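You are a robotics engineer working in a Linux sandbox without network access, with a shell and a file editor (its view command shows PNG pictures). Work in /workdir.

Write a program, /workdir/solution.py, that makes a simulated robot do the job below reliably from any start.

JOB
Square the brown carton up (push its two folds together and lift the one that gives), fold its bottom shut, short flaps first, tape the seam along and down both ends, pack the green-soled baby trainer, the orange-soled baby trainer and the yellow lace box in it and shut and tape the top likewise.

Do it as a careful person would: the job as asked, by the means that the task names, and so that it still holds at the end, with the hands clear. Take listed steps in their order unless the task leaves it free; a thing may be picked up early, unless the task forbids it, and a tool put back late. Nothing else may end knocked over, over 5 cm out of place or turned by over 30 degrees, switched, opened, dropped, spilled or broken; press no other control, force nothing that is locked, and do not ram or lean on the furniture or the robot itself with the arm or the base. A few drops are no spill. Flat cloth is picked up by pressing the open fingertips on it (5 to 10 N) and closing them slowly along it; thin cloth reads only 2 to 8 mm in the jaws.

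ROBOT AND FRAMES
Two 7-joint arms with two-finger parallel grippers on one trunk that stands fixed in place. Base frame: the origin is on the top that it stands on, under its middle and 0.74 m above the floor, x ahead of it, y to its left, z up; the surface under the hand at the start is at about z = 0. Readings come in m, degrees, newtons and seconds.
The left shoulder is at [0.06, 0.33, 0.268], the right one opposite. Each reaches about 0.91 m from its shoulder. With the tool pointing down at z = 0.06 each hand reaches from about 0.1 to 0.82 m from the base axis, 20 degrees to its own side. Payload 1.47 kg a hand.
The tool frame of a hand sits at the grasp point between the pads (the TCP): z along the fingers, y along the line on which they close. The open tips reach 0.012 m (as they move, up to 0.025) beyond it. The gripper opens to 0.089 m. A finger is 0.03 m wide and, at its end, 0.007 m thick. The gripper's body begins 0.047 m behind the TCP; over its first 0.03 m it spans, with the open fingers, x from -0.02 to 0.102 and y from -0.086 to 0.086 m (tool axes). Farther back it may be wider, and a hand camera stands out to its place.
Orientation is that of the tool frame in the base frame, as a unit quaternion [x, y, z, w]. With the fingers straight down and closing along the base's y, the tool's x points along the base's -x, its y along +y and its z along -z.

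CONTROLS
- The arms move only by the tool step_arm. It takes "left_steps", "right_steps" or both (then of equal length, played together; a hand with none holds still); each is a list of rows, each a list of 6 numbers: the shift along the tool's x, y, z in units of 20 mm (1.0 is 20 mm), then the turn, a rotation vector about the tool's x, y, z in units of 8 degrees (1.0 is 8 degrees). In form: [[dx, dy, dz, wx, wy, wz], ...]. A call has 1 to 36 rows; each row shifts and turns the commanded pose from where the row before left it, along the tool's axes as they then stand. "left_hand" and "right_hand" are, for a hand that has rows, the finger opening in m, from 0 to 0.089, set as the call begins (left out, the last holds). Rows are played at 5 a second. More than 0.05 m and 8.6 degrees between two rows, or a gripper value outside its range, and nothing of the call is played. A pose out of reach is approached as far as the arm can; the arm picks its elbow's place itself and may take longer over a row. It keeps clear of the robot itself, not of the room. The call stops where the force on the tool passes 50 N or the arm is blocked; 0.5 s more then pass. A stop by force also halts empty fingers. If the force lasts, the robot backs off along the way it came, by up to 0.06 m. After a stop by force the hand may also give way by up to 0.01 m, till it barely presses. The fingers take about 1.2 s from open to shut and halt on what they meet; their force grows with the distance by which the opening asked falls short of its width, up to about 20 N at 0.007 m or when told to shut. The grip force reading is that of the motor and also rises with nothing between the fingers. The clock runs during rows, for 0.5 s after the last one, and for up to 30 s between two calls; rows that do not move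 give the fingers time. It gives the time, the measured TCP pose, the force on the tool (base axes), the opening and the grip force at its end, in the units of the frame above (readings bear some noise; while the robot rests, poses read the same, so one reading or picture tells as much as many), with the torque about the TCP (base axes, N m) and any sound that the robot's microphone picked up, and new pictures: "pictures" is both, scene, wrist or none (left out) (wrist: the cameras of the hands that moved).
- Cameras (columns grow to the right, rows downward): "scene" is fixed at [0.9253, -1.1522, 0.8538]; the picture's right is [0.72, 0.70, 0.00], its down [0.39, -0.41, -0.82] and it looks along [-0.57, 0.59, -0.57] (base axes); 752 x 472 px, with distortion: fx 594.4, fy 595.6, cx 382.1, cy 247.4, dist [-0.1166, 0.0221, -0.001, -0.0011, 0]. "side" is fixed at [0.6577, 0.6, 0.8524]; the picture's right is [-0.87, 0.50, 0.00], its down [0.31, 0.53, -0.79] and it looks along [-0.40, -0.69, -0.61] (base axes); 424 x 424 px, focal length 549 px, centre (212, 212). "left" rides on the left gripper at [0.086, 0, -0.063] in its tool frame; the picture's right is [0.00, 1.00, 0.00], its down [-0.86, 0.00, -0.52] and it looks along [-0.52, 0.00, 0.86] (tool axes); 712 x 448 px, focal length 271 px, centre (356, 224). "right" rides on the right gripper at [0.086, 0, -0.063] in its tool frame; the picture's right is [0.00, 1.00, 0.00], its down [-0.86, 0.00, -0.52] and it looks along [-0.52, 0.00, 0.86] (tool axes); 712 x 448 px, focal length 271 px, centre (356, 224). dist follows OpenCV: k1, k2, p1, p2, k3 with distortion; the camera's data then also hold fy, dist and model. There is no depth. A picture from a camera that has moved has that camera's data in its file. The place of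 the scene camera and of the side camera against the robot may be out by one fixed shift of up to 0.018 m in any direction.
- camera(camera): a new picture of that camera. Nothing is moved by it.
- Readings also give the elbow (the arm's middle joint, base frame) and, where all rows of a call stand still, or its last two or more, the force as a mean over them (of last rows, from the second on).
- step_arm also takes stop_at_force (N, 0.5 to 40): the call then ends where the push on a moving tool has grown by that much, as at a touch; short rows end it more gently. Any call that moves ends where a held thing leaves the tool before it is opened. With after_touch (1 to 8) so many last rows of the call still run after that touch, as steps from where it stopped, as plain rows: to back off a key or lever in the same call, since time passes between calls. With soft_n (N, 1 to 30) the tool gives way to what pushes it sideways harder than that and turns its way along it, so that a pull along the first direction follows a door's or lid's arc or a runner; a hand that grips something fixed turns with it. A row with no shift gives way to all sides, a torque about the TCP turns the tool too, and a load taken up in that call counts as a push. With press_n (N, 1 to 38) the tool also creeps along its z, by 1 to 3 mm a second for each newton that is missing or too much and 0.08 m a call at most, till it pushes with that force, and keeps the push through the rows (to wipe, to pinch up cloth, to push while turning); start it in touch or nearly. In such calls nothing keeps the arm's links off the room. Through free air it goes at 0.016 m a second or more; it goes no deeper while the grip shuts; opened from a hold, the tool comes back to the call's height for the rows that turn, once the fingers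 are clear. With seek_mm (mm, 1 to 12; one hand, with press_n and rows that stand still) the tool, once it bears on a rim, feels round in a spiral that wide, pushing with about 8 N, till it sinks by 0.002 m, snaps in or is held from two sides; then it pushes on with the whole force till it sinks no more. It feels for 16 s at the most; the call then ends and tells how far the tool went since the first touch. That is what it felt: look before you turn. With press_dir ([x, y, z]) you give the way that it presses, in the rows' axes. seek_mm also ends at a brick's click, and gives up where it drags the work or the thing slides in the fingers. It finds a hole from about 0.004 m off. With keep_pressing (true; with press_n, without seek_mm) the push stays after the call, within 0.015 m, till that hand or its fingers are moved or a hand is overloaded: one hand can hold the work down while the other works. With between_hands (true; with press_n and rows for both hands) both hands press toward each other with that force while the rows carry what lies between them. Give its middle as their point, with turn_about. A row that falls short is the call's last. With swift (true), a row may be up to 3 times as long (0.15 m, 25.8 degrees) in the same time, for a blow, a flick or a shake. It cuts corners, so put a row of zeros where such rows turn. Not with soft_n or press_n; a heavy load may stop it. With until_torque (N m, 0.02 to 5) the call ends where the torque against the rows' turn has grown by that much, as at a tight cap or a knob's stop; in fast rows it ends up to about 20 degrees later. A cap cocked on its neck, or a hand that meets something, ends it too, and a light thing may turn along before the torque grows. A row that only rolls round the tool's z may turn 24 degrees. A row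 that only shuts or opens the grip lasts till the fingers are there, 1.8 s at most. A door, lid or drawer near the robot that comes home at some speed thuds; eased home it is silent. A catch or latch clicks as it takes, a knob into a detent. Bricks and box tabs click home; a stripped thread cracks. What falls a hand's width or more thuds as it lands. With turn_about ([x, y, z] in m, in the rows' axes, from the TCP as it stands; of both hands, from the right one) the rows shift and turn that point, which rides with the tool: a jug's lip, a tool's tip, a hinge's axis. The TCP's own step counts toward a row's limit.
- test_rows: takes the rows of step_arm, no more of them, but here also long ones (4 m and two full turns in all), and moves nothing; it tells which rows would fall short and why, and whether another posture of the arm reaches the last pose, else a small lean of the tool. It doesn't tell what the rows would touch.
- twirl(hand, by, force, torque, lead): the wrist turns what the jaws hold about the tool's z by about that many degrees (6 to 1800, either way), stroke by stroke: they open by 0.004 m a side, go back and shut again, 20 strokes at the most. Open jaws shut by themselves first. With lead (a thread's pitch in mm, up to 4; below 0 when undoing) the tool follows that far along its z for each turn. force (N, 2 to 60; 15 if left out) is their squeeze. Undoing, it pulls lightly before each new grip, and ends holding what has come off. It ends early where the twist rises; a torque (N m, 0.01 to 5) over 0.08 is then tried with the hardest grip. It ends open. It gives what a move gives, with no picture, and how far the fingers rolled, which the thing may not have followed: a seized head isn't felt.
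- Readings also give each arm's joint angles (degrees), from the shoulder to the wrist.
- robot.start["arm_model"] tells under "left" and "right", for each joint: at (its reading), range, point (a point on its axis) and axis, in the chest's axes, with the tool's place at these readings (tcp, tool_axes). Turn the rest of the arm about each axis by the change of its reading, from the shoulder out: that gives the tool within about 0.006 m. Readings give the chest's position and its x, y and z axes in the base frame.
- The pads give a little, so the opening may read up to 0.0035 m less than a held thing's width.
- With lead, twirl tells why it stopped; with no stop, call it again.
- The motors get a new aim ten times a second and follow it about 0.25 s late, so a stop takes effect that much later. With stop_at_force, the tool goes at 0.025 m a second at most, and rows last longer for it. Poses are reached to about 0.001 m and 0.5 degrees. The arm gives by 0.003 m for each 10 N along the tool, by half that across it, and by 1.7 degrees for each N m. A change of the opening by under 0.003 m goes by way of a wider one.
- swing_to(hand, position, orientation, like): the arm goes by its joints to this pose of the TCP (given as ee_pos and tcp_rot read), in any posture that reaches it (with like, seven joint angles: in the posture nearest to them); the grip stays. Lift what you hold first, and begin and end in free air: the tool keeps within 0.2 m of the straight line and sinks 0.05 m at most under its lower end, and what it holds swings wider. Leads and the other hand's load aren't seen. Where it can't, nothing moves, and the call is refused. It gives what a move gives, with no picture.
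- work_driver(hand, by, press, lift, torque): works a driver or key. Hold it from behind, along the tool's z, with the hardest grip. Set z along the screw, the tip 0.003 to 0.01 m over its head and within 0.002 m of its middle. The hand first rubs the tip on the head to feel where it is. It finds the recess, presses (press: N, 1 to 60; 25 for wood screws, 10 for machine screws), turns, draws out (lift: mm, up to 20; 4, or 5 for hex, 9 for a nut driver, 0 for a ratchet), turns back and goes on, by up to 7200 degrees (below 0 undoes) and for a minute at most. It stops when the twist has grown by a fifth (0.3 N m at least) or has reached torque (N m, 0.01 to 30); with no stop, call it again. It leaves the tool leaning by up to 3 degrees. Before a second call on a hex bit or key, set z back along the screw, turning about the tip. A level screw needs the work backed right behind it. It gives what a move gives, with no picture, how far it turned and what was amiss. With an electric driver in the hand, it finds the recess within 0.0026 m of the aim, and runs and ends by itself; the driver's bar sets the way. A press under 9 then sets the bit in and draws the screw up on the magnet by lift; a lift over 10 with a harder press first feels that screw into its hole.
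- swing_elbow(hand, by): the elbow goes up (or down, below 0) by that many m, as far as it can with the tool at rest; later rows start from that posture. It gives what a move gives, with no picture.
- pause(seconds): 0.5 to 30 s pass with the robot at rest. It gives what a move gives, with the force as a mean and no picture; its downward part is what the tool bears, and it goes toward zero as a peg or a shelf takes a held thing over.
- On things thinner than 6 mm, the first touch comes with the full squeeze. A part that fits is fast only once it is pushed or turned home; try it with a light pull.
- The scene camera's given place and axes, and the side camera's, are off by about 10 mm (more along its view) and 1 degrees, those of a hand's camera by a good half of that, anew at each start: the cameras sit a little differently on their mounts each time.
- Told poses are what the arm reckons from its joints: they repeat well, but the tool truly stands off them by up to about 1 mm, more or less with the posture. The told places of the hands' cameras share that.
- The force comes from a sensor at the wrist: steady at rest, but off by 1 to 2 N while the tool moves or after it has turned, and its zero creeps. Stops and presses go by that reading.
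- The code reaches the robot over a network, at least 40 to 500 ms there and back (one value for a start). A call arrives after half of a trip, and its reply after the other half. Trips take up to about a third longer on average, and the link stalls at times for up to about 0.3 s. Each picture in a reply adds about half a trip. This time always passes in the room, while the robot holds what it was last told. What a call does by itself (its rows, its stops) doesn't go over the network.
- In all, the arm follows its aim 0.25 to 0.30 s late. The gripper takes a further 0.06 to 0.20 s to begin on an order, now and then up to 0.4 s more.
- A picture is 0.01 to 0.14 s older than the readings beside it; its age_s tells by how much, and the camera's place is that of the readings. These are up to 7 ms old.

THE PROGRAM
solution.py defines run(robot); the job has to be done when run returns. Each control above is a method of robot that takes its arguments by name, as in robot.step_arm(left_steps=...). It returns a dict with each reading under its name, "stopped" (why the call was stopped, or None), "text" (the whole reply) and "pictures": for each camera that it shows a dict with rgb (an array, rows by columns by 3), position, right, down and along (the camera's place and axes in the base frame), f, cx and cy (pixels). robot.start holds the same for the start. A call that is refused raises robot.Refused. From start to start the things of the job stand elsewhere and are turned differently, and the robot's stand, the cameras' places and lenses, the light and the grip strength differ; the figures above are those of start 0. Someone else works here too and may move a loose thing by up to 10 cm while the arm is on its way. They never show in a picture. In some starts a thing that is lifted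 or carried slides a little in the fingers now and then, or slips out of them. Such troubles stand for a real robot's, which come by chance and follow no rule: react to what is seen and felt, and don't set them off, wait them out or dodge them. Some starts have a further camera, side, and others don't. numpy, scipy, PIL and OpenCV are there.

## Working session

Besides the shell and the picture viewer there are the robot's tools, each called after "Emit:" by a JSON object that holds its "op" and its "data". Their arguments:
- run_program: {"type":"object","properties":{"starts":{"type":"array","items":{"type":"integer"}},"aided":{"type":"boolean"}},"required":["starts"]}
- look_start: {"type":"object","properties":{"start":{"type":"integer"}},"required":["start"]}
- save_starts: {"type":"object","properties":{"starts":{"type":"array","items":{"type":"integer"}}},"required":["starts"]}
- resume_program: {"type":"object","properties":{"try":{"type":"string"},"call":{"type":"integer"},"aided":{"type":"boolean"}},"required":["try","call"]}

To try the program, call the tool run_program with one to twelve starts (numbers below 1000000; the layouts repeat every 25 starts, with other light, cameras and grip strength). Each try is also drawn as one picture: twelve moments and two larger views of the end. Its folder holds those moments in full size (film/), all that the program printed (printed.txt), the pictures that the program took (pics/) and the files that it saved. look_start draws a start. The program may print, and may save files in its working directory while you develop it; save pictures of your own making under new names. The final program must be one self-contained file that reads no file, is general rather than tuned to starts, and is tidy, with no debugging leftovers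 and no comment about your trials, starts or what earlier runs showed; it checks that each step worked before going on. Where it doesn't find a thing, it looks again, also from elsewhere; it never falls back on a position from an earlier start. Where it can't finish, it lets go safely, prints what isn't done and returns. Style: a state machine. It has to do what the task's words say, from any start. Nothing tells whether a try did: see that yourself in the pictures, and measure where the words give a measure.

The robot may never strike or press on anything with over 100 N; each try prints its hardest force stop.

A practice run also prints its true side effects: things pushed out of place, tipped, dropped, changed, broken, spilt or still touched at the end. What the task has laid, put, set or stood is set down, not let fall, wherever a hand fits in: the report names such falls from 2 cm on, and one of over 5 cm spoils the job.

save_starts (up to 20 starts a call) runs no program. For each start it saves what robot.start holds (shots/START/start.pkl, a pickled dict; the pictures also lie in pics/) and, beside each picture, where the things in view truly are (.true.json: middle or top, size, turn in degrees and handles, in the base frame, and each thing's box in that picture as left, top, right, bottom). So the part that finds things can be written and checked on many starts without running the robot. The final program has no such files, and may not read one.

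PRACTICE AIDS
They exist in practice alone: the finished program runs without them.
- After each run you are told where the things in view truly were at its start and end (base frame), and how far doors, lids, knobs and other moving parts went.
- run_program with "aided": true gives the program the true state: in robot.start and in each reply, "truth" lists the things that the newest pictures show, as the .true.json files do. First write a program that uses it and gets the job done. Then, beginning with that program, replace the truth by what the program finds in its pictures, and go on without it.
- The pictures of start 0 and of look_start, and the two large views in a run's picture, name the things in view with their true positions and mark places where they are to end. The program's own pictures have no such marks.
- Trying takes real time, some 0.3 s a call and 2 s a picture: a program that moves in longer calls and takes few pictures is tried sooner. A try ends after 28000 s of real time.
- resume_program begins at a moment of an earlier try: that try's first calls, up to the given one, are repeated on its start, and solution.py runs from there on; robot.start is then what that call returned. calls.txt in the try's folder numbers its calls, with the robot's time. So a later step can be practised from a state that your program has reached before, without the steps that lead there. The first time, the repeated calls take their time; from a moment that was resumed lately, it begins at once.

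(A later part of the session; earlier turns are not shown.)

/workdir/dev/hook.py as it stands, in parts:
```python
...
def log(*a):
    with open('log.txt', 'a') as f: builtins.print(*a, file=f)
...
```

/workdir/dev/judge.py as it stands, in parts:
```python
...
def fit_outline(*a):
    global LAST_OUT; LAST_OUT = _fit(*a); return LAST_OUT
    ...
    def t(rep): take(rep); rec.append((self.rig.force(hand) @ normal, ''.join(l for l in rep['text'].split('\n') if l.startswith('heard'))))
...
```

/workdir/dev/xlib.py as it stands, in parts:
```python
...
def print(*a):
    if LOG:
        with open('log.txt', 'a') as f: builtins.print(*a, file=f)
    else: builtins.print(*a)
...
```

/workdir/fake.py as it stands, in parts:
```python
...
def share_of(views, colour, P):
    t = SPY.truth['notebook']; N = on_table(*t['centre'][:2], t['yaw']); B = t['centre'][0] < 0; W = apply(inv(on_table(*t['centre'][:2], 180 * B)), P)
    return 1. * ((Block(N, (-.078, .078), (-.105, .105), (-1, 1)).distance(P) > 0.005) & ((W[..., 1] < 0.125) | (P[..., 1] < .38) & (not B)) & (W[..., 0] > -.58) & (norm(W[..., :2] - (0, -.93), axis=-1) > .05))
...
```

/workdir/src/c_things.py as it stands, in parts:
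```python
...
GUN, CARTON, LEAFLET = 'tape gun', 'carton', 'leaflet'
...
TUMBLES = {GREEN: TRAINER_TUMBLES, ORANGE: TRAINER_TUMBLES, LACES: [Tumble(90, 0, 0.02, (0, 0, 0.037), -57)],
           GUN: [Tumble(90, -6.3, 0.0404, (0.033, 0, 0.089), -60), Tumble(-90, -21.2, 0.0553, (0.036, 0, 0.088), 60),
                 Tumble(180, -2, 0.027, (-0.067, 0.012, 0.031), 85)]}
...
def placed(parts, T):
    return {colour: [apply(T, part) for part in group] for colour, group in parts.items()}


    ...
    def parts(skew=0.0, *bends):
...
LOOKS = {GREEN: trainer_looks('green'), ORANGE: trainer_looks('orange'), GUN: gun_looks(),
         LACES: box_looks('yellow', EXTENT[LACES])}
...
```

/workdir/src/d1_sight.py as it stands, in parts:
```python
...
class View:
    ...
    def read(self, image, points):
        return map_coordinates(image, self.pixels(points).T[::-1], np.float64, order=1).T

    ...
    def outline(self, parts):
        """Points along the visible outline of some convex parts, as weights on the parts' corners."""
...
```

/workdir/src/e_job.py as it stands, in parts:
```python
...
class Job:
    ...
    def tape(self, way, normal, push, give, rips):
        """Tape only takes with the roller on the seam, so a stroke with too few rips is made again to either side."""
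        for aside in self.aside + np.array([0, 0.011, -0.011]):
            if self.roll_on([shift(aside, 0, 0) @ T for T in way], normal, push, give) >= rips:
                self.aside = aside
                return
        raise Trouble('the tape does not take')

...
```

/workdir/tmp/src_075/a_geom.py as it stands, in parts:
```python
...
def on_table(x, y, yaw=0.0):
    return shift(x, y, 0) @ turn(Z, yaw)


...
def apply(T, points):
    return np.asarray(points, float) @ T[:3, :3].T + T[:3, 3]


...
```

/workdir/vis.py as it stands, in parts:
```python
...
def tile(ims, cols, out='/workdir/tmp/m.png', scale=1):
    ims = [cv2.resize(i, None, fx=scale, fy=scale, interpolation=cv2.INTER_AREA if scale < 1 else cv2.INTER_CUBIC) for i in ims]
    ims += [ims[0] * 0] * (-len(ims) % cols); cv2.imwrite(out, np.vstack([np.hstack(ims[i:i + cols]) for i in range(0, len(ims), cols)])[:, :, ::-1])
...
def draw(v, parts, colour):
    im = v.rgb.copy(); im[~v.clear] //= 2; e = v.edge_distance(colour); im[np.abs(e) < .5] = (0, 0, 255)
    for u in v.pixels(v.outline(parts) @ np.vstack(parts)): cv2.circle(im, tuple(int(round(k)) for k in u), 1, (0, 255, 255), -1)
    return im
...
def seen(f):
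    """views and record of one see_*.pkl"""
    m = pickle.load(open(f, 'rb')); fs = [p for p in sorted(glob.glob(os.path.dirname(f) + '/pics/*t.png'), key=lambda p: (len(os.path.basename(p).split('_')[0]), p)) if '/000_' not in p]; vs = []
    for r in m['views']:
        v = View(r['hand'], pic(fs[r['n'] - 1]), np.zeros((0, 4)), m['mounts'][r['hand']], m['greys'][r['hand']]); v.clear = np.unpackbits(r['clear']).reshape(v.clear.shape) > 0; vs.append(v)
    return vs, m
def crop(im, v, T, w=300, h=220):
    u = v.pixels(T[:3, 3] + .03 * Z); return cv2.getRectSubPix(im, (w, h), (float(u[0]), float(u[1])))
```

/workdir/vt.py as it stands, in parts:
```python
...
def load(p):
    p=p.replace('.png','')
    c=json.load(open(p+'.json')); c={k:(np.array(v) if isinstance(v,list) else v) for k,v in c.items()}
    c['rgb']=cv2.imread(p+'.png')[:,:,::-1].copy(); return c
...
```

```bash
cd /workdir; python3 - <<'EOF'
import glob,re
n=0
for d in sorted(glob.glob('runs/0[67]*')):
    try: L=open(d+'/log.txt').read().split('\n')
    except: continue
    st=''; tapes=sum(l.startswith('== tape_last_end') for l in L); n+=tapes
    for l in L:
        if l.startswith('== '): st=l[3:]
        if ('left the' in l) and re.match(r'take_gun|hold_flaps|tape_|put_gun|lay_gun|put_up|free_h',st): print(d[5:], st, '|', l.strip()[:110])
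print('tapings',n)
EOF
```

```text
060_start10 tape_seam t=745 call 389 | 390 st l 272,-102,205 F -0,-1,1 w89 |  stopped in row 3 (left hand): the held thing left the tool; the command
060_start11 tape_seam t=531 call 282 | 283 st l 276,-97,204 F 0,-1,0 w89 |  stopped in row 3 (left hand): the held thing left the tool; the commanded
060_start11 tape_seam t=1058 call 558 | 559 st l 284,-99,131 F 0,-0,-0 w89 |  stopped in row 2 (left hand): the held thing left the tool; the commande
060_start13 tape_seam t=561 call 291 | 292 st l 271,-99,206 F 0,-0,-0 w89 |  stopped in row 3 (left hand): the held thing left the tool; the commande
060_start13 tape_seam t=1093 call 561 | 562 st l 281,-98,135 F -2,-1,-1 w89 |  stopped in row 2 (left hand): the held thing left the tool; the command
060_start19 tape_seam t=918 call 437 | 438 st l 273,-99,204 F 0,-1,2 w89 |  stopped in row 3 (left hand): the held thing left the tool; the commanded
060_start19 tape_seam t=1508 call 713 | 714 st l 280,-98,131 F -1,-1,0 w89 |  stopped in row 2 (left hand): the held thing left the tool; the commande
060_start2 tape_seam t=759 call 404 | 405 st l 280,-97,205 F -0,0,0 w88 |  stopped in row 3 (left hand): the held thing left the tool; the commanded
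060_start2 tape_seam t=1325 call 703 | 704 st l 272,-97,134 F -0,-0,0 w88 |  stopped in row 2 (left hand): the held thing left the tool; the commande
060_start21 take_gun t=618 call 313 | 342 st r 90,-556,139 F -0,1,-1 w0 |  stopped in row 8 (right hand): the held thing left the tool; the commande
060_start21 take_gun t=720 call 364 | 378 st r 203,-538,246 F 0,-1,-1 w0 |  stopped in row 15 (right hand): the held thing left the tool; the comman
060_start21 take_gun t=796 call 400 | 414 st r 348,-580,351 F -0,-0,0 w0 |  stopped in row 25 (right hand): the held thing left the tool; the comman
060_start22 tape_seam t=674 call 324 | 325 st l 272,-99,201 F -2,0,1 w89 |  stopped in row 3 (left hand): the held thing left the tool; the commanded
060_start22 tape_seam t=1311 call 635 | 636 st l 272,-98,130 F -4,-2,2 w89 |  stopped in row 2 (left hand): the held thing left the tool; the commande
060_start6 tape_seam t=871 call 410 | 411 st l 273,-99,202 F 0,-0,-0 w89 |  stopped in row 3 (left hand): the held thing left the tool; the commande
065_start10 tape_seam t=495 call 266 | 267 st l 276,-94,204 F -1,-1,1 w89 |  stopped in row 3 (left hand): the held thing left the tool; the commande
065_start10 tape_seam t=1028 call 554 | 555 st l 284,-96,125 F -0,0,0 w88 |  stopped in row 3 (left hand): the held thing left the tool; the commanded
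065_start11 tape_seam t=514 call 278 | 279 st l 274,-96,203 F 0,-1,1 w89 |  stopped in row 3 (left hand): the held thing left the tool; the commanded
065_start11 tape_seam t=1040 call 557 | 558 st l 279,-96,125 F 0,-1,0 w89 |  stopped in row 3 (left hand): the held thing left the tool; the commanded
065_start14 tape_seam t=512 call 289 | 290 st l 274,-93,204 F 1,-0,1 w89 |  stopped in row 3 (left hand): the held thing left the tool; the commanded
065_start14 tape_seam t=1104 call 609 | 610 st l 274,-93,127 F 1,-1,1 w88 |  stopped in row 3 (left hand): the held thing left the tool; the commanded
065_start18 tape_seam t=535 call 256 | 257 st l 270,-89,201 F -0,-0,-0 w89 |  stopped in row 3 (left hand): the held thing left the tool; the command
065_start18 tape_seam t=1188 call 566 | 567 st l 274,-91,124 F 0,-0,0 w89 |  stopped in row 3 (left hand): the held thing left the tool; the commanded
065_start20 tape_seam t=520 call 251 | 252 st l 268,-94,201 F 1,-0,-0 w89 |  stopped in row 3 (left hand): the held thing left the tool; the commande
065_start20 tape_seam t=1091 call 533 | 534 st l 278,-94,129 F -0,0,1 w89 |  stopped in row 3 (left hand): the held thing left the tool; the commanded
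065_start21 tape_seam t=638 call 329 | 330 st l 274,-92,205 F 0,-1,2 w89 |  stopped in row 3 (left hand): the held thing left the tool; the commanded
065_start22 tape_seam t=676 call 335 | 336 st l 267,-96,201 F -2,-1,2 w89 |  stopped in row 3 (left hand): the held thing left the tool; the commande
065_start22 tape_seam t=1295 call 640 | 641 st l 273,-93,127 F -3,-0,1 w89 |  stopped in row 3 (left hand): the held thing left the tool; the commande
065_start23 tape_seam t=558 call 304 | 305 st l 274,-92,204 F -1,0,-0 w88 |  stopped in row 3 (left hand): the held thing left the tool; the commande
065_start24 tape_seam t=500 call 270 | 271 st l 268,-96,206 F -1,-0,0 w88 |  stopped in row 3 (left hand): the held thing left the tool; the commande
065_start24 tape_seam t=1155 call 609 | 610 st l 273,-93,129 F -0,-0,1 w89 |  stopped in row 2 (left hand): the held thing left the tool; the commande
065_start4 tape_seam t=686 call 303 | 304 st l 274,-93,201 F 0,1,0 w89 |  stopped in row 3 (left hand): the held thing left the tool; the commanded 
065_start4 tape_seam t=1336 call 589 | 590 st l 282,-94,123 F 0,0,0 w89 |  stopped in row 3 (left hand): the held thing left the tool; the commanded 
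065_start6 tape_seam t=635 call 320 | 321 st l 274,-93,200 F -1,-0,-1 w89 |  stopped in row 3 (left hand): the held thing left the tool; the command
065_start6 tape_seam t=1162 call 601 | 602 st l 281,-92,123 F -1,0,-0 w89 |  stopped in row 3 (left hand): the held thing left the tool; the commande
065_start8 tape_seam t=565 call 306 | 307 st l 272,-97,202 F -1,-0,-0 w89 |  stopped in row 3 (left hand): the held thing left the tool; the command
066_start21 tape_seam t=534 call 284 | 285 st l 274,-91,204 F 0,-1,2 w88 |  stopped in row 3 (left hand): the held thing left the tool; the commanded
066_start23 tape_seam t=519 call 292 | 293 st l 278,-91,204 F -2,0,-0 w88 |  stopped in row 3 (left hand): the held thing left the tool; the commande
066_start23 tape_seam t=1412 call 778 | 779 st l 277,-95,127 F -1,1,0 w89 |  stopped in row 3 (left hand): the held thing left the tool; the commanded
066_start26 tape_seam t=608 call 346 | 347 st l 278,-93,204 F 0,0,0 w89 |  stopped in row 3 (left hand): the held thing left the tool; the commanded 
066_start26 tape_last_end t=651 call 364 | 383 st r 302,-479,259 F -1,-1,1 w0 |  heard: snap stopped in row 8 (right hand): the held thing left the tool;
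066_start27 tape_seam t=611 call 304 | 305 st l 278,-93,204 F -0,1,-1 w89 |  stopped in row 3 (left hand): the held thing left the tool; the commande
066_start27 tape_seam t=1259 call 626 | 627 st l 273,-93,128 F -1,0,1 w89 |  stopped in row 3 (left hand): the held thing left the tool; the commanded
066_start28 tape_seam t=524 call 277 | 278 st l 272,-93,201 F -0,-0,2 w89 |  stopped in row 3 (left hand): the held thing left the tool; the commande
066_start28 tape_seam t=1132 call 593 | 594 st l 279,-93,129 F -1,1,2 w89 |  stopped in row 3 (left hand): the held thing left the tool; the commanded
066_start30 tape_seam t=556 call 325 | 326 st l 274,-94,206 F 0,0,1 w89 |  stopped in row 3 (left hand): the held thing left the tool; the commanded 
066_start30 tape_seam t=1155 call 653 | 654 st l 273,-92,128 F -0,1,0 w89 |  stopped in row 3 (left hand): the held thing left the tool; the commanded
066_start34 tape_seam t=669 call 331 | 332 st l 273,-94,202 F -1,2,2 w89 |  stopped in row 3 (left hand): the held thing left the tool; the commanded
066_start34 tape_seam t=1321 call 638 | 639 st l 277,-96,129 F -3,2,2 w88 |  stopped in row 3 (left hand): the held thing left the tool; the commanded
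066_start40 tape_seam t=844 call 418 | 419 st l 280,-94,207 F -0,-0,0 w88 |  stopped in row 3 (left hand): the held thing left the tool; the commande
066_start40 tape_seam t=1620 call 787 | 788 st l 281,-95,124 F 0,-0,-1 w89 |  stopped in row 3 (left hand): the held thing left the tool; the commande
066_start41 tape_seam t=714 call 389 | 390 st l 276,-92,201 F -0,-0,-1 w89 |  stopped in row 3 (left hand): the held thing left the tool; the command
066_start41 put_gun_back t=792 call 427 | 431 st r 285,-522,270 F -1,1,-2 w0 |  stopped in row 14 (right hand): the held thing left the tool; the comman
066_start8 tape_seam t=513 call 281 | 282 st l 273,-98,203 F -1,-1,1 w88 |  stopped in row 3 (left hand): the held thing left the tool; the commande
066_start8 tape_seam t=1117 call 602 | 603 st l 273,-94,125 F -2,-1,-1 w88 |  stopped in row 3 (left hand): the held thing left the tool; the command
068_start3 put_gun_back t=238 call 149 | 165 sw l 460,160,134 F 0,0,-0 w0 |  heard: thud stopped (left hand): the held thing left the tool; the command
071_start22 put_upright t=466 call 249 | 258 st l 250,148,55 F 0,1,5 w35 |  stopped in row 4 (left hand): the held thing left the tool; the commanded p
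071_start22 put_upright t=536 call 287 | 295 st l 240,138,62 F 0,-0,3 w23 |  stopped in row 4 (left hand): the held thing left the tool; the commanded 
073_start25 tape_seam t=702 call 363 | 364 st l 277,-95,200 F 0,-1,0 w89 |  stopped in row 3 (left hand): the held thing left the tool; the commanded
073_start29 tape_seam t=763 call 410 | 411 st l 272,-90,207 F -1,-0,-1 w89 |  stopped in row 3 (left hand): the held thing left the tool; the command
073_start29 tape_seam t=1335 call 721 | 722 st l 273,-92,124 F -0,1,-1 w89 |  stopped in row 3 (left hand): the held thing left the tool; the commande
073_start31 tape_seam t=672 call 346 | 347 st l 277,-90,204 F -1,-0,-1 w89 |  stopped in row 3 (left hand): the held thing left the tool; the command
073_start31 tape_seam t=1257 call 665 | 666 st l 273,-92,126 F -2,-0,-0 w89 |  stopped in row 3 (left hand): the held thing left the tool; the command
073_start33 tape_seam t=524 call 278 | 279 st l 271,-97,201 F 0,-0,-0 w89 |  stopped in row 3 (left hand): the held thing left the tool; the commande
073_start33 tape_seam t=1135 call 598 | 599 st l 274,-93,124 F 2,-2,0 w89 |  stopped in row 3 (left hand): the held thing left the tool; the commanded
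073_start35 tape_seam t=742 call 375 | 376 st l 271,-95,205 F -0,0,1 w89 |  stopped in row 3 (left hand): the held thing left the tool; the commanded
073_start35 tape_seam t=1391 call 704 | 705 st l 273,-93,126 F 0,2,0 w89 |  stopped in row 3 (left hand): the held thing left the tool; the commanded 
073_start36 tape_seam t=490 call 275 | 276 st l 273,-93,201 F -0,-0,-0 w88 |  stopped in row 3 (left hand): the held thing left the tool; the command
073_start36 tape_seam t=1148 call 640 | 641 st l 274,-91,124 F -0,0,-0 w89 |  stopped in row 3 (left hand): the held thing left the tool; the commande
073_start38 tape_seam t=610 call 289 | 290 st l 274,-94,202 F -2,-2,0 w89 |  stopped in row 3 (left hand): the held thing left the tool; the commande
073_start38 tape_seam t=1294 call 609 | 610 st l 274,-93,128 F -1,-2,-1 w88 |  stopped in row 3 (left hand): the held thing left the tool; the command
073_start39 tape_seam t=594 call 273 | 274 st l 275,-94,205 F 0,-1,1 w89 |  stopped in row 3 (left hand): the held thing left the tool; the commanded
073_start39 take_gun t=1247 call 563 | 577 st r 199,-539,238 F 0,-0,0 w0 |  stopped in row 14 (right hand): the held thing left the tool; the command
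073_start39 tape_seam t=1444 call 651 | 652 st l 280,-97,129 F 0,-0,0 w89 |  stopped in row 3 (left hand): the held thing left the tool; the commanded
073_start39 tape_last_end t=1497 call 671 | 690 st l 287,-67,110 F -1,1,3 w89 |  stopped in row 1 (right hand): the held thing left the tool; the commande
073_start40 tape_seam t=679 call 320 | 321 st l 275,-93,207 F -0,-0,-0 w89 |  stopped in row 3 (left hand): the held thing left the tool; the command
073_start40 tape_seam t=1321 call 619 | 620 st l 282,-93,123 F 1,-0,-0 w89 |  stopped in row 3 (left hand): the held thing left the tool; the commande
073_start42 tape_seam t=960 call 486 | 487 st l 276,-96,204 F -0,-0,0 w89 |  stopped in row 3 (left hand): the held thing left the tool; the commande
073_start43 tape_seam t=580 call 309 | 310 st l 275,-93,202 F -1,-1,1 w88 |  stopped in row 3 (left hand): the held thing left the tool; the commande
073_start43 tape_seam t=1188 call 625 | 626 st l 274,-92,129 F -0,0,0 w89 |  stopped in row 3 (left hand): the held thing left the tool; the commanded
073_start44 tape_seam t=559 call 276 | 277 st l 275,-94,206 F 0,-1,-1 w89 |  stopped in row 3 (left hand): the held thing left the tool; the commande
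073_start44 tape_seam t=1219 call 600 | 601 st l 273,-92,128 F 1,1,0 w89 |  stopped in row 3 (left hand): the held thing left the tool; the commanded 
074_start45 tape_seam t=531 call 275 | 276 st l 278,-99,202 F 0,-0,-1 w89 |  stopped in row 3 (left hand): the held thing left the tool; the commande
074_start45 tape_seam t=1146 call 589 | 590 st l 272,-101,131 F -1,-0,1 w89 |  stopped in row 3 (left hand): the held thing left the tool; the command
074_start46 tape_seam t=737 call 336 | 337 st l 278,-97,202 F -0,-1,2 w89 |  stopped in row 3 (left hand): the held thing left the tool; the commande
074_start46 tape_seam t=1404 call 650 | 651 st l 272,-94,130 F -2,-0,1 w89 |  stopped in row 3 (left hand): the held thing left the tool; the commande
074_start47 tape_seam t=561 call 276 | 277 st l 275,-93,205 F -0,0,-0 w89 |  stopped in row 3 (left hand): the held thing left the tool; the commande
074_start47 tape_seam t=1216 call 599 | 600 st l 272,-93,128 F -1,-0,0 w89 |  stopped in row 3 (left hand): the held thing left the tool; the commande
074_start48 tape_seam t=528 call 279 | 280 st l 279,-92,201 F -2,-1,1 w89 |  stopped in row 3 (left hand): the held thing left the tool; the commande
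074_start48 tape_seam t=1160 call 607 | 608 st l 273,-93,128 F -2,-0,-1 w89 |  stopped in row 3 (left hand): the held thing left the tool; the command
074_start49 tape_seam t=519 call 269 | 270 st l 278,-96,202 F 1,-1,0 w89 |  stopped in row 3 (left hand): the held thing left the tool; the commanded
074_start49 tape_seam t=1119 call 575 | 576 st l 286,-94,128 F 2,-1,1 w89 |  stopped in row 3 (left hand): the held thing left the tool; the commanded
074_start50 tape_seam t=714 call 356 | 357 st l 281,-94,206 F -1,0,1 w89 |  stopped in row 3 (left hand): the held thing left the tool; the commanded
074_start50 tape_seam t=1414 call 716 | 717 st l 273,-93,129 F -1,-0,2 w89 |  stopped in row 3 (left hand): the held thing left the tool; the commande
074_start51 tape_seam t=570 call 308 | 309 st l 274,-90,206 F -0,-0,1 w88 |  stopped in row 3 (left hand): the held thing left the tool; the commande
074_start51 tape_seam t=1181 call 644 | 645 st l 272,-92,130 F -1,-1,0 w88 |  stopped in row 3 (left hand): the held thing left the tool; the commande
074_start57 tape_seam t=522 call 276 | 277 st l 275,-94,205 F -1,-0,0 w89 |  stopped in row 3 (left hand): the held thing left the tool; the commande
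074_start57 tape_seam t=1150 call 607 | 608 st l 274,-93,128 F -0,1,-0 w88 |  stopped in row 3 (left hand): the held thing left the tool; the commande
074_start62 tape_seam t=645 call 316 | 317 st l 275,-93,201 F -0,1,-2 w89 |  stopped in row 3 (left hand): the held thing left the tool; the commande
074_start62 tape_seam t=1300 call 635 | 636 st l 274,-92,128 F -0,2,-1 w89 |  stopped in row 3 (left hand): the held thing left the tool; the commande
074_start67 tape_seam t=837 call 415 | 416 st l 279,-91,200 F 0,-0,0 w89 |  stopped in row 3 (left hand): the held thing left the tool; the commanded
074_start67 tape_seam t=1493 call 778 | 779 st l 278,-97,128 F 1,1,2 w89 |  stopped in row 3 (left hand): the held thing left the tool; the commanded 
074_start75 tape_seam t=684 call 367 | 368 st l 278,-97,205 F 0,0,-0 w89 |  stopped in row 3 (left hand): the held thing left the tool; the commanded
074_start75 tape_seam t=1410 call 767 | 768 st l 273,-92,123 F 0,-0,-0 w89 |  stopped in row 3 (left hand): the held thing left the tool; the commande
074_start75 put_gun_back t=1520 call 821 | 833 sw l 313,352,363 F 0,-1,-0 w89 |  stopped (right hand): the held thing left the tool; the commanded pose i
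074_start92 tape_seam t=792 call 390 | 391 st l 278,-95,207 F -1,1,0 w89 |  stopped in row 3 (left hand): the held thing left the tool; the commanded
074_start92 tape_seam t=1608 call 834 | 835 st l 282,-92,128 F 0,0,0 w89 |  stopped in row 3 (left hand): the held thing left the tool; the commanded 
076_start55 take_gun t=422 call 236 | 249 st r 319,-488,285 F 0,1,-0 w0 |  stopped in row 22 (right hand): the held thing left the tool; the command
076_start55 take_gun t=692 call 351 | 361 sw r 233,-533,196 F -0,-0,0 w0 |  stopped (right hand): the held thing left the tool; the commanded pose i
076_start55 take_gun t=762 call 383 | 395 sw r 159,-598,140 F 0,1,-0 w0 |  stopped (right hand): the held thing left the tool; the commanded pose is
tapings 110
```

```bash
cd /workdir && R=076 W=150 N=9 H=head ./lg '####|SEE fallen' ; python3 - <<'EOF'
import glob,cv2,numpy as np
ims=[]
for d in sorted(glob.glob('runs/076*')):
    for f in sorted(glob.glob(d+'/drop_*side.jpg')):
        im=cv2.imread(f); cv2.putText(im,f[14:16]+' '+f[22:26],(5,25),0,.8,(0,0,255),2); ims.append(cv2.resize(im,(380,380)))
print(len(ims)); ims+=[ims[0]*0]*(-len(ims)%4); cv2.imwrite('tmp/m.png',np.vstack([np.hstack(ims[i:i+4]) for i in range(0,len(ims),4)]))
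EOF
```

```text
# runs/076_start52
#### drop inverted hold_flaps 13 roller 2,126,256
#### fell ('275,115,401', 113.0, 94) bbf=41 fbf=44 lbf=87 lw=89 rbf=87 C 194,-85,122 y-84 t90 w0
    SEE fallen lace b 90 q0.67 379,291,20 -20 prop 0 tilt 90 ('378,278,37', -4.0, 148)
    SEE fallen lace b None q0.96 424,115,13 171 prop 0 tilt 0 ('426,115,13', -10.0, 180)
    SEE fallen lace b None q0.97 424,116,13 170 prop 0 tilt 0 ('426,115,13', -10.0, 180)
    SEE fallen lace b None q0.97 423,116,13 170 prop 0 tilt 0 ('426,115,13', -10.0, 180)
    SEE fallen lace b None q0.97 425,116,13 171 prop 0 tilt 0 ('426,115,13', -10.0, 180)
# runs/076_start53
#### drop inverted hold_flaps 6 roller 6,-122,258
#### fell ('279,-159,405', 94.0, 91) bbf=44 fbf=45 lbf=89 lw=87 rbf=89 C 183,2,122 y-97 t90 w0
    SEE fallen tape g 90 q0.70 294,-269,89 -96 prop 138 tilt 90 ('295,-264,87', -97.0, 90)
    SEE fallen tape g -90 q0.79 294,-270,87 -97 prop 70 tilt 91 ('295,-264,87', -97.0, 90)
#### drop inverted hold_flaps 31 roller 9,156,131
#### fell ('289,154,273', 122.0, 93) bbf=90 fbf=90 lbf=90 lw=90 rbf=90 C 195,-35,121 y-90 t90 w0
    SEE fallen tape g 180 q0.55 259,252,27 -41 prop 0 tilt 178 ('255,250,27', -41.0, 176)
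    SEE fallen tape g 180 q0.52 259,253,27 -40 prop 0 tilt 178 ('255,250,27', -41.0, 176)
    SEE fallen tape g 180 q0.51 259,253,27 -40 prop 0 tilt 178 ('255,250,27', -41.0, 176)
# runs/076_start54
#### drop inverted hold_flaps 7 roller 3,-121,254
#### fell ('171,-280,29', -42.0, 0) bbf=42 fbf=45 lbf=88 lw=88 rbf=88 C 222,77,122 y-78 t90 w0
#### drop inverted hold_flaps 26 roller 1,156,140
#### fell ('276,156,281', 119.0, 93) bbf=83 fbf=86 lbf=90 lw=90 rbf=89 C 193,-35,121 y-89 t90 w0
# runs/076_start55
#### drop inverted hold_flaps 2 roller 5,-122,256
#### fell ('259,-208,77', -67.0, 90) bbf=44 fbf=45 lbf=89 lw=87 rbf=89 C 216,39,122 y-88 t90 w0
    SEE fallen tape g -90 q0.78 260,-211,83 -68 prop 47 tilt 92 ('259,-208,77', -67.0, 90)
#### drop inverted hold_flaps 9 roller 6,126,259
#### fell ('223,216,50', -136.0, 19) bbf=40 fbf=43 lbf=87 lw=90 rbf=86 C 203,-218,122 y-96 t90 w0
# runs/076_start56
#### drop inverted hold_flaps 13 roller 4,127,258
#### fell ('282,113,402', 115.0, 95) bbf=42 fbf=45 lbf=87 lw=90 rbf=87 C 189,-76,122 y-89 t90 w0
    SEE fallen tape g -90 q0.70 290,274,80 -86 prop 34 tilt 90 ('289,278,72', -86.0, 90)
    SEE fallen green- 109 q0.45 -13,-9,19 -20 prop 0 tilt 109 ('308,373,29', 95.0, 0)
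    SEE fallen tape g -90 q0.75 290,274,81 -86 prop 34 tilt 92 ('289,278,72', -86.0, 90)
    SEE fallen tape g -90 q0.74 289,274,79 -86 prop 34 tilt 91 ('289,278,72', -86.0, 90)
    SEE fallen tape g 180 q0.73 290,274,80 -84 prop 89 tilt 91 ('289,278,72', -86.0, 90)
    SEE fallen tape g -90 q0.73 290,274,80 -86 prop 34 tilt 91 ('289,278,72', -86.0, 90)
# runs/076_start58
#### drop inverted hold_flaps 11 roller -1,125,265
#### fell ('274,112,408', 109.0, 93) bbf=44 fbf=45 lbf=89 lw=87 rbf=89 C 198,-149,122 y-85 t90 w0
    SEE fallen tape g None q0.00 160,-581,29 10 prop 0 tilt 0 ('192,324,29', -78.0, 179)
    SEE fallen tape g None q0.00 160,-581,29 10 prop 0 tilt 0 ('192,324,29', -78.0, 179)
    SEE fallen tape g None q0.00 160,-581,29 10 prop 0 tilt 0 ('192,324,29', -78.0, 179)
    SEE fallen tape g 180 q0.47 195,326,27 -78 prop 0 tilt 178 ('192,324,29', -78.0, 179)
    SEE fallen tape g None q0.00 195,326,29 -78 prop 0 tilt 0 ('192,324,29', -78.0, 179)
    SEE fallen tape g 180 q0.46 195,326,27 -77 prop 0 tilt 178 ('192,324,29', -78.0, 179)
    SEE fallen tape g None q0.00 195,326,29 -77 prop 0 tilt 0 ('192,324,29', -78.0, 179)
# runs/076_start59
#### drop inverted hold_flaps 16 roller 1,156,136
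#### fell ('277,153,277', 121.0, 93) bbf=44 fbf=44 lbf=88 lw=88 rbf=88 C 196,-108,122 y-86 t90 w0
# runs/076_start60
#### drop inverted hold_flaps 12 roller 4,125,258
#### fell ('225,153,38', -13.0, 16) bbf=43 fbf=44 lbf=88 lw=88 rbf=88 C 190,-135,122 y-86 t90 w0
    SEE fallen green- -109 q0.90 193,311,19 66 prop 0 tilt 109 ('190,311,19', 158.0, 110)
    SEE fallen green- -109 q0.88 192,312,19 67 prop 0 tilt 109 ('190,311,19', 158.0, 110)
    SEE fallen green- -109 q0.91 192,312,19 67 prop 0 tilt 109 ('190,311,19', 158.0, 110)
    SEE fallen green- -109 q0.93 192,312,19 66 prop 0 tilt 109 ('190,311,19', 158.0, 110)
# runs/076_start61
#### drop inverted hold_flaps 10 roller -1,127,257
#### fell ('281,115,402', 107.0, 93) bbf=44 fbf=43 lbf=87 lw=90 rbf=86 C 200,-83,122 y-95 t90 w0
    SEE fallen tape g None q0.00 139,-574,29 -1 prop 0 tilt 0 ('281,115,402', 107.0, 93)
    SEE fallen tape g None q0.00 139,-574,29 -1 prop 0 tilt 0 ('281,115,402', 107.0, 93)
    SEE fallen tape g None q0.00 139,-574,29 -1 prop 0 tilt 0 ('281,115,402', 107.0, 93)
    SEE fallen tape g None q0.00 139,-574,29 -1 prop 0 tilt 0 ('281,115,402', 107.0, 93)
    SEE fallen tape g None q0.00 139,-574,29 -1 prop 0 tilt 0 ('281,115,402', 107.0, 93)
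    SEE fallen tape g None q0.00 139,-574,29 -1 prop 0 tilt 0 ('281,115,402', 107.0, 93)
    SEE fallen tape g None q0.00 139,-574,29 -1 prop 0 tilt 0 ('281,115,402', 107.0, 93)
# runs/076_start63
    SEE fallen orange -109 q0.85 315,264,19 -46 prop 0 tilt 109 ('313,265,19', 47.0, 110)
#### drop inverted hold_flaps 10 roller 1,126,257
#### fell ('186,132,29', -63.0, 0) bbf=43 fbf=44 lbf=88 lw=88 rbf=88 C 192,-155,122 y-95 t90 w0
#### drop inverted tape_first_end 55 roller 0,104,201
#### fell ('282,59,295', -88.0, 90) bbf=90 fbf=90 lbf=91 lw=89 rbf=90 C 196,-34,121 y-90 t90 w29
# runs/076_start64
#### drop inverted hold_flaps 7 roller 5,-123,263
#### fell ('277,-162,409', 94.0, 91) bbf=45 fbf=45 lbf=90 lw=87 rbf=89 C 209,60,122 y-88 t90 w0
    SEE fallen tape g None q0.00 158,-531,29 9 prop 0 tilt 0 ('328,-229,27', -91.0, 176)
    SEE fallen tape g None q0.00 158,-531,29 9 prop 0 tilt 0 ('328,-229,27', -91.0, 176)
    SEE fallen tape g None q0.00 158,-531,29 9 prop 0 tilt 0 ('328,-229,27', -91.0, 176)
    SEE fallen tape g None q0.00 158,-531,29 9 prop 0 tilt 0 ('328,-229,27', -91.0, 176)
    SEE fallen tape g None q0.00 158,-531,29 9 prop 0 tilt 0 ('328,-229,27', -91.0, 176)
    SEE fallen tape g None q0.00 158,-531,29 9 prop 0 tilt 0 ('328,-229,27', -91.0, 176)
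    SEE fallen tape g None q0.00 158,-531,29 9 prop 0 tilt 0 ('328,-229,27', -91.0, 176)
# runs/076_start65
#### drop inverted hold_flaps 14 roller 1,126,258
#### fell ('272,115,403', 111.0, 93) bbf=42 fbf=45 lbf=88 lw=88 rbf=88 C 192,-54,122 y-90 t90 w0
#### drop inverted tape_first_end 46 roller 2,124,118
#### fell ('281,123,262', 116.0, 93) bbf=90 fbf=90 lbf=90 lw=89 rbf=90 C 197,-35,121 y-90 t90 w0
17
```

View /workdir/tmp/m.png

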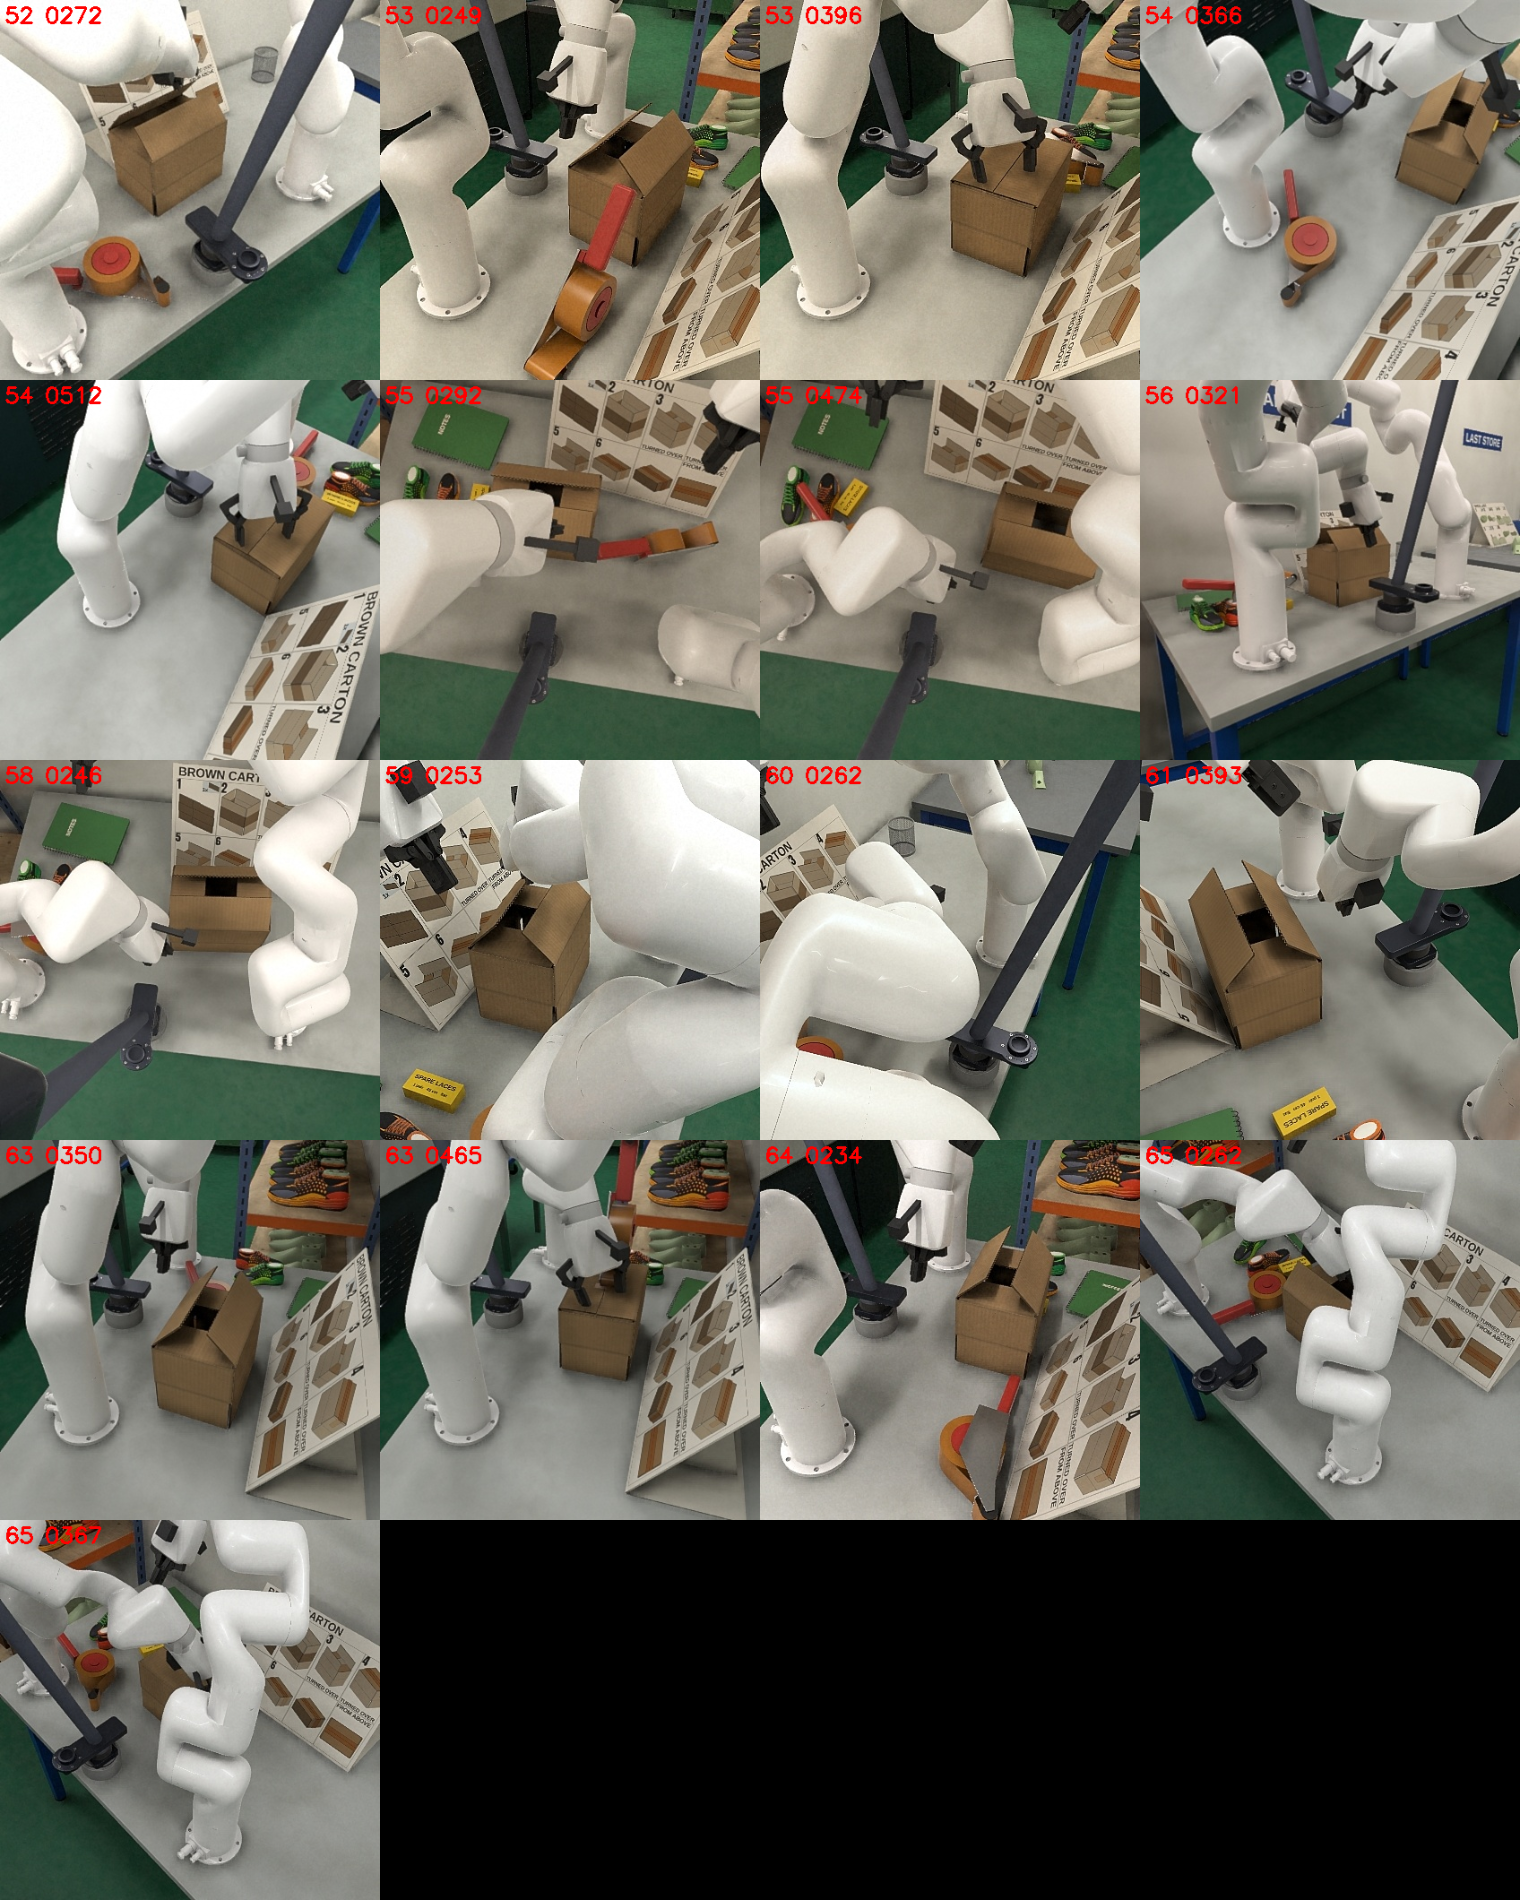

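```bash
cd /workdir && cat fake.py | head -70; python3 - <<'EOF'
from vis import *
ims=[]
for s,k in ((58,0),(64,0),(53,-1)):
    fs=[f for f in sorted(glob.glob(f'runs/076_start{s}/see_*tape.pkl'))]
    fs=[f for f in fs if len(pickle.load(open(f,'rb'))['views'])>5 and pickle.load(open(f,'rb'))['truth']['red tape gun']['tilt']>170]
    vs,m=seen(fs[k]); t=m['truth']['red tape gun']; print(fs[k],len(vs),t['centre'],t['yaw'])
    T=on_table(*t['centre'][:2],t['yaw']); L=LOOKS[GUN,TUMBLES[GUN][2]]; (c,parts),=placed(L.parts(),T).items()
    print(fit_outline(vs,L,T)[0], [np.nanmean(share_of(vs,c_,apply(T,p))) for c_,p in L.marks])
    vs2=sorted(vs,key=lambda v:-len(v.outline(parts)))[:4]
    for v in vs2: ims.append(crop(draw(v,parts,c),v,T,260,220))
tile(ims,4,scale=1.4)
EOF
```

```text
# offline kinematic run: from fake import *; job = recall('041','tape') or fresh(start)
import glob, json, pickle, sys, time, os
for f in sorted(glob.glob('/workdir/src/*.py')) + ['/workdir/dev/hook.py', '/workdir/dev/judge.py']: exec(compile(open(f).read(), f, 'exec'))
print = builtins.print
def log(*a):
    if LOUD or str(a[0]).startswith(('    plan', 'EXC')): print(*a)
SEEN = set()
def once(k, t):
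    if k not in SEEN: SEEN.add(k); print(t)
USUAL = dict(square_up=13, fold_long_flaps=13, hold_flaps=1, pin_short_flaps=9.5, fold_last_flap=10, tip_over=7.5)
_tell = tell
def tell(rig, ways, touching, c, tr, tag=''):
    if c > USUAL.get(tag, 4 if tag else 0): _tell(rig, ways, touching, c, tr, tag)
LOUD = False; VERBOSE = 0; Job.step = _step
def truths(s):
    o = {}
    for f in glob.glob(f'/workdir/shots/{s}/pics/*.true.json'):
        for t in json.load(open(f))['things']: o[t['name']] = t
    return o
class Fake:
    class Refused(Exception): pass
    def __init__(s, reply):
        s.start = dict(reply); s.rep = dict(reply); s.arms = {h: Arm(SIDE[h]) for h in HANDS}; s.cmd = {h: s.arms[h].tool(reply[h + '_joint angles']) for h in HANDS}; s.rep.pop('truth', None); s.swings = 0
    def set(s, h, q):
        T = s.arms[h].tool(q); s.rep.update({h + '_joint angles': q, h + '_ee_pos': T[:3, 3], h + '_tcp_rot': Rotation.from_matrix(T[:3, :3]).as_quat(), 'stopped': None, 'text': ''})
    def test_rows(s, **a): return dict(text='')
    def camera(s, **a): return dict(s.rep)
    def swing_to(s, hand, like, **a): s.set(hand, np.array(like)); s.cmd[hand] = s.arms[hand].tool(like); s.swings += 1; return dict(s.rep)
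    def step_arm(s, **a):
        Qs = {}
        for h in HANDS:
            if h + '_steps' not in a: continue
            path = []
            for r in a[h + '_steps']: s.cmd[h] = s.cmd[h] @ shift(np.array(r[:3]) * .02) @ turn(r[3:], 8); path.append(s.cmd[h])
            Q, miss = s.arms[h].follow(np.array(s.rep[h + '_joint angles'], float), path); Qs[h] = Q[0]; s.set(h, Q[0, -1])
            if h + '_hand' in a:
                names = [f.name for f in traceback.extract_stack()]
                s.rep[h + '_width'] = a[h + '_hand'] or (0.022 if 'take_gun' in names and 'grasp' not in names else 0.042 if 'grasp' in names else 0)
        for h, Q in Qs.items():
            o, r = (d.min() for d in JOB.rig.clearance(h, Q, [CARTON, GUN, *GOODS] + [LEAFLET] * ('leaflet' in JOB.state))); m = ball_gap(*JOB.rig.balls(h, Q), *JOB.rig.balls(OTHER[h], Qs.get(OTHER[h], np.array(s.rep[OTHER[h] + '_joint angles'])))).min(); lim = s.arms[h].spare_travel(Q).min()
            if o < .042 or r < .006 or m < .018 or lim < 7:
                f = [f for f in traceback.extract_stack() if 'e_job' in f.filename or 'eyes' in f.filename][-1]; once((f.name, h), f'   !! {f.name}:{f.lineno} {h[0]} own {o*1e3:.0f} room {r*1e3:.0f} mut {m*1e3:.0f} lim {lim:.0f} q {fmt(Q[-1])}')
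        if 'touch' in [f.name for f in traceback.extract_stack()]: s.rep['stopped'] = 'as was asked'
        return dict(s.rep)
def force(self, hand):
    f = traceback.extract_stack()[-2]
    return np.zeros(3) if f.line.startswith(('slack =', 'unloaded')) else np.array([0, (35 if f.name == 'square_up' else 9) * SIDE[hand], 30])
Rig.force = force
def roll_on(self, way, normal, *a): self.rig.sounds.append('snap'); self.rig.follow({RIGHT: [shift(normal * .012) @ way[0], *way, shift(normal * .012) @ way[-1]]}); return 12
Job.roll_on = roll_on
def told(name):
    f = getattr(Job, name)
    def g(s, *a):
        if name == 'grasp': print(a[0][0] + a[1][0].upper() + f"p{np.degrees(np.arcsin(a[2][2, 0])):.0f}" + f"l{np.degrees(np.arcsin(a[2][2, 1])):.0f}DRAG" * (len(a) > 3 and len(a[3]) > 0), end='')
        else: print(f">{fmt(a[0][:2, 3], 100)},{yaw_of(a[0]):.0f}", end=' ')
        return f(s, *a)
    setattr(Job, name, g)
told('grasp'); told('leave_at')
def recall(run, state, k=0):
    global JOB
    m = pickle.load(open(sorted(glob.glob(f'/workdir/runs/{run}*/mem_*_{state}.pkl'))[k], 'rb')); fake = Fake(m['reply'])
    JOB = job = Job(Spy(fake)); vars(job).update(m['job']); vars(job.eyes).update(m['eyes']); vars(job.rig).update(m['rig']); SPY.truth = m['truth']; fake.cmd = dict(job.rig.aim)
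    job.eyes.tumbles = {n: Tumble(*t) for n, t in getattr(job.eyes, 'tumbles', {}).items()}
    job.rig.obstacles.update({n: [Block(f, *np.c_[-h, h]) for f, h in g] for n, g in m['obstacles'].items()})
    return job
def fresh(start):
    global JOB
    r = pickle.load(open(f'/workdir/shots/{start}/start.pkl', 'rb')); r.pop('pictures'); JOB = job = Job(Spy(Fake(r))); SPY.truth = ALL[start % 25]; return job
ALL = pickle.load(open('/workdir/tmp/all_truth.pkl', 'rb')) if os.path.exists('/workdir/tmp/all_truth.pkl') else None
class NoView:
runs/076_start58/see_0270_tape.pkl 10 [0.192, 0.324, 0.029] -78.0
0.3681917211328976 [np.float64(0.9437945623999267), np.float64(0.9553878697368439)]
runs/076_start64/see_0257_tape.pkl 10 [0.328, -0.229, 0.027] -91.0
0.31989247311827956 [np.float64(0.7007461698690713), np.float64(0.7939529377888225)]
runs/076_start53/see_0480_tape.pkl 10 [0.255, 0.25, 0.027] -41.0
0.49002849002849 [np.float64(0.9642857142857144), np.float64(0.7592952081400647)]
```

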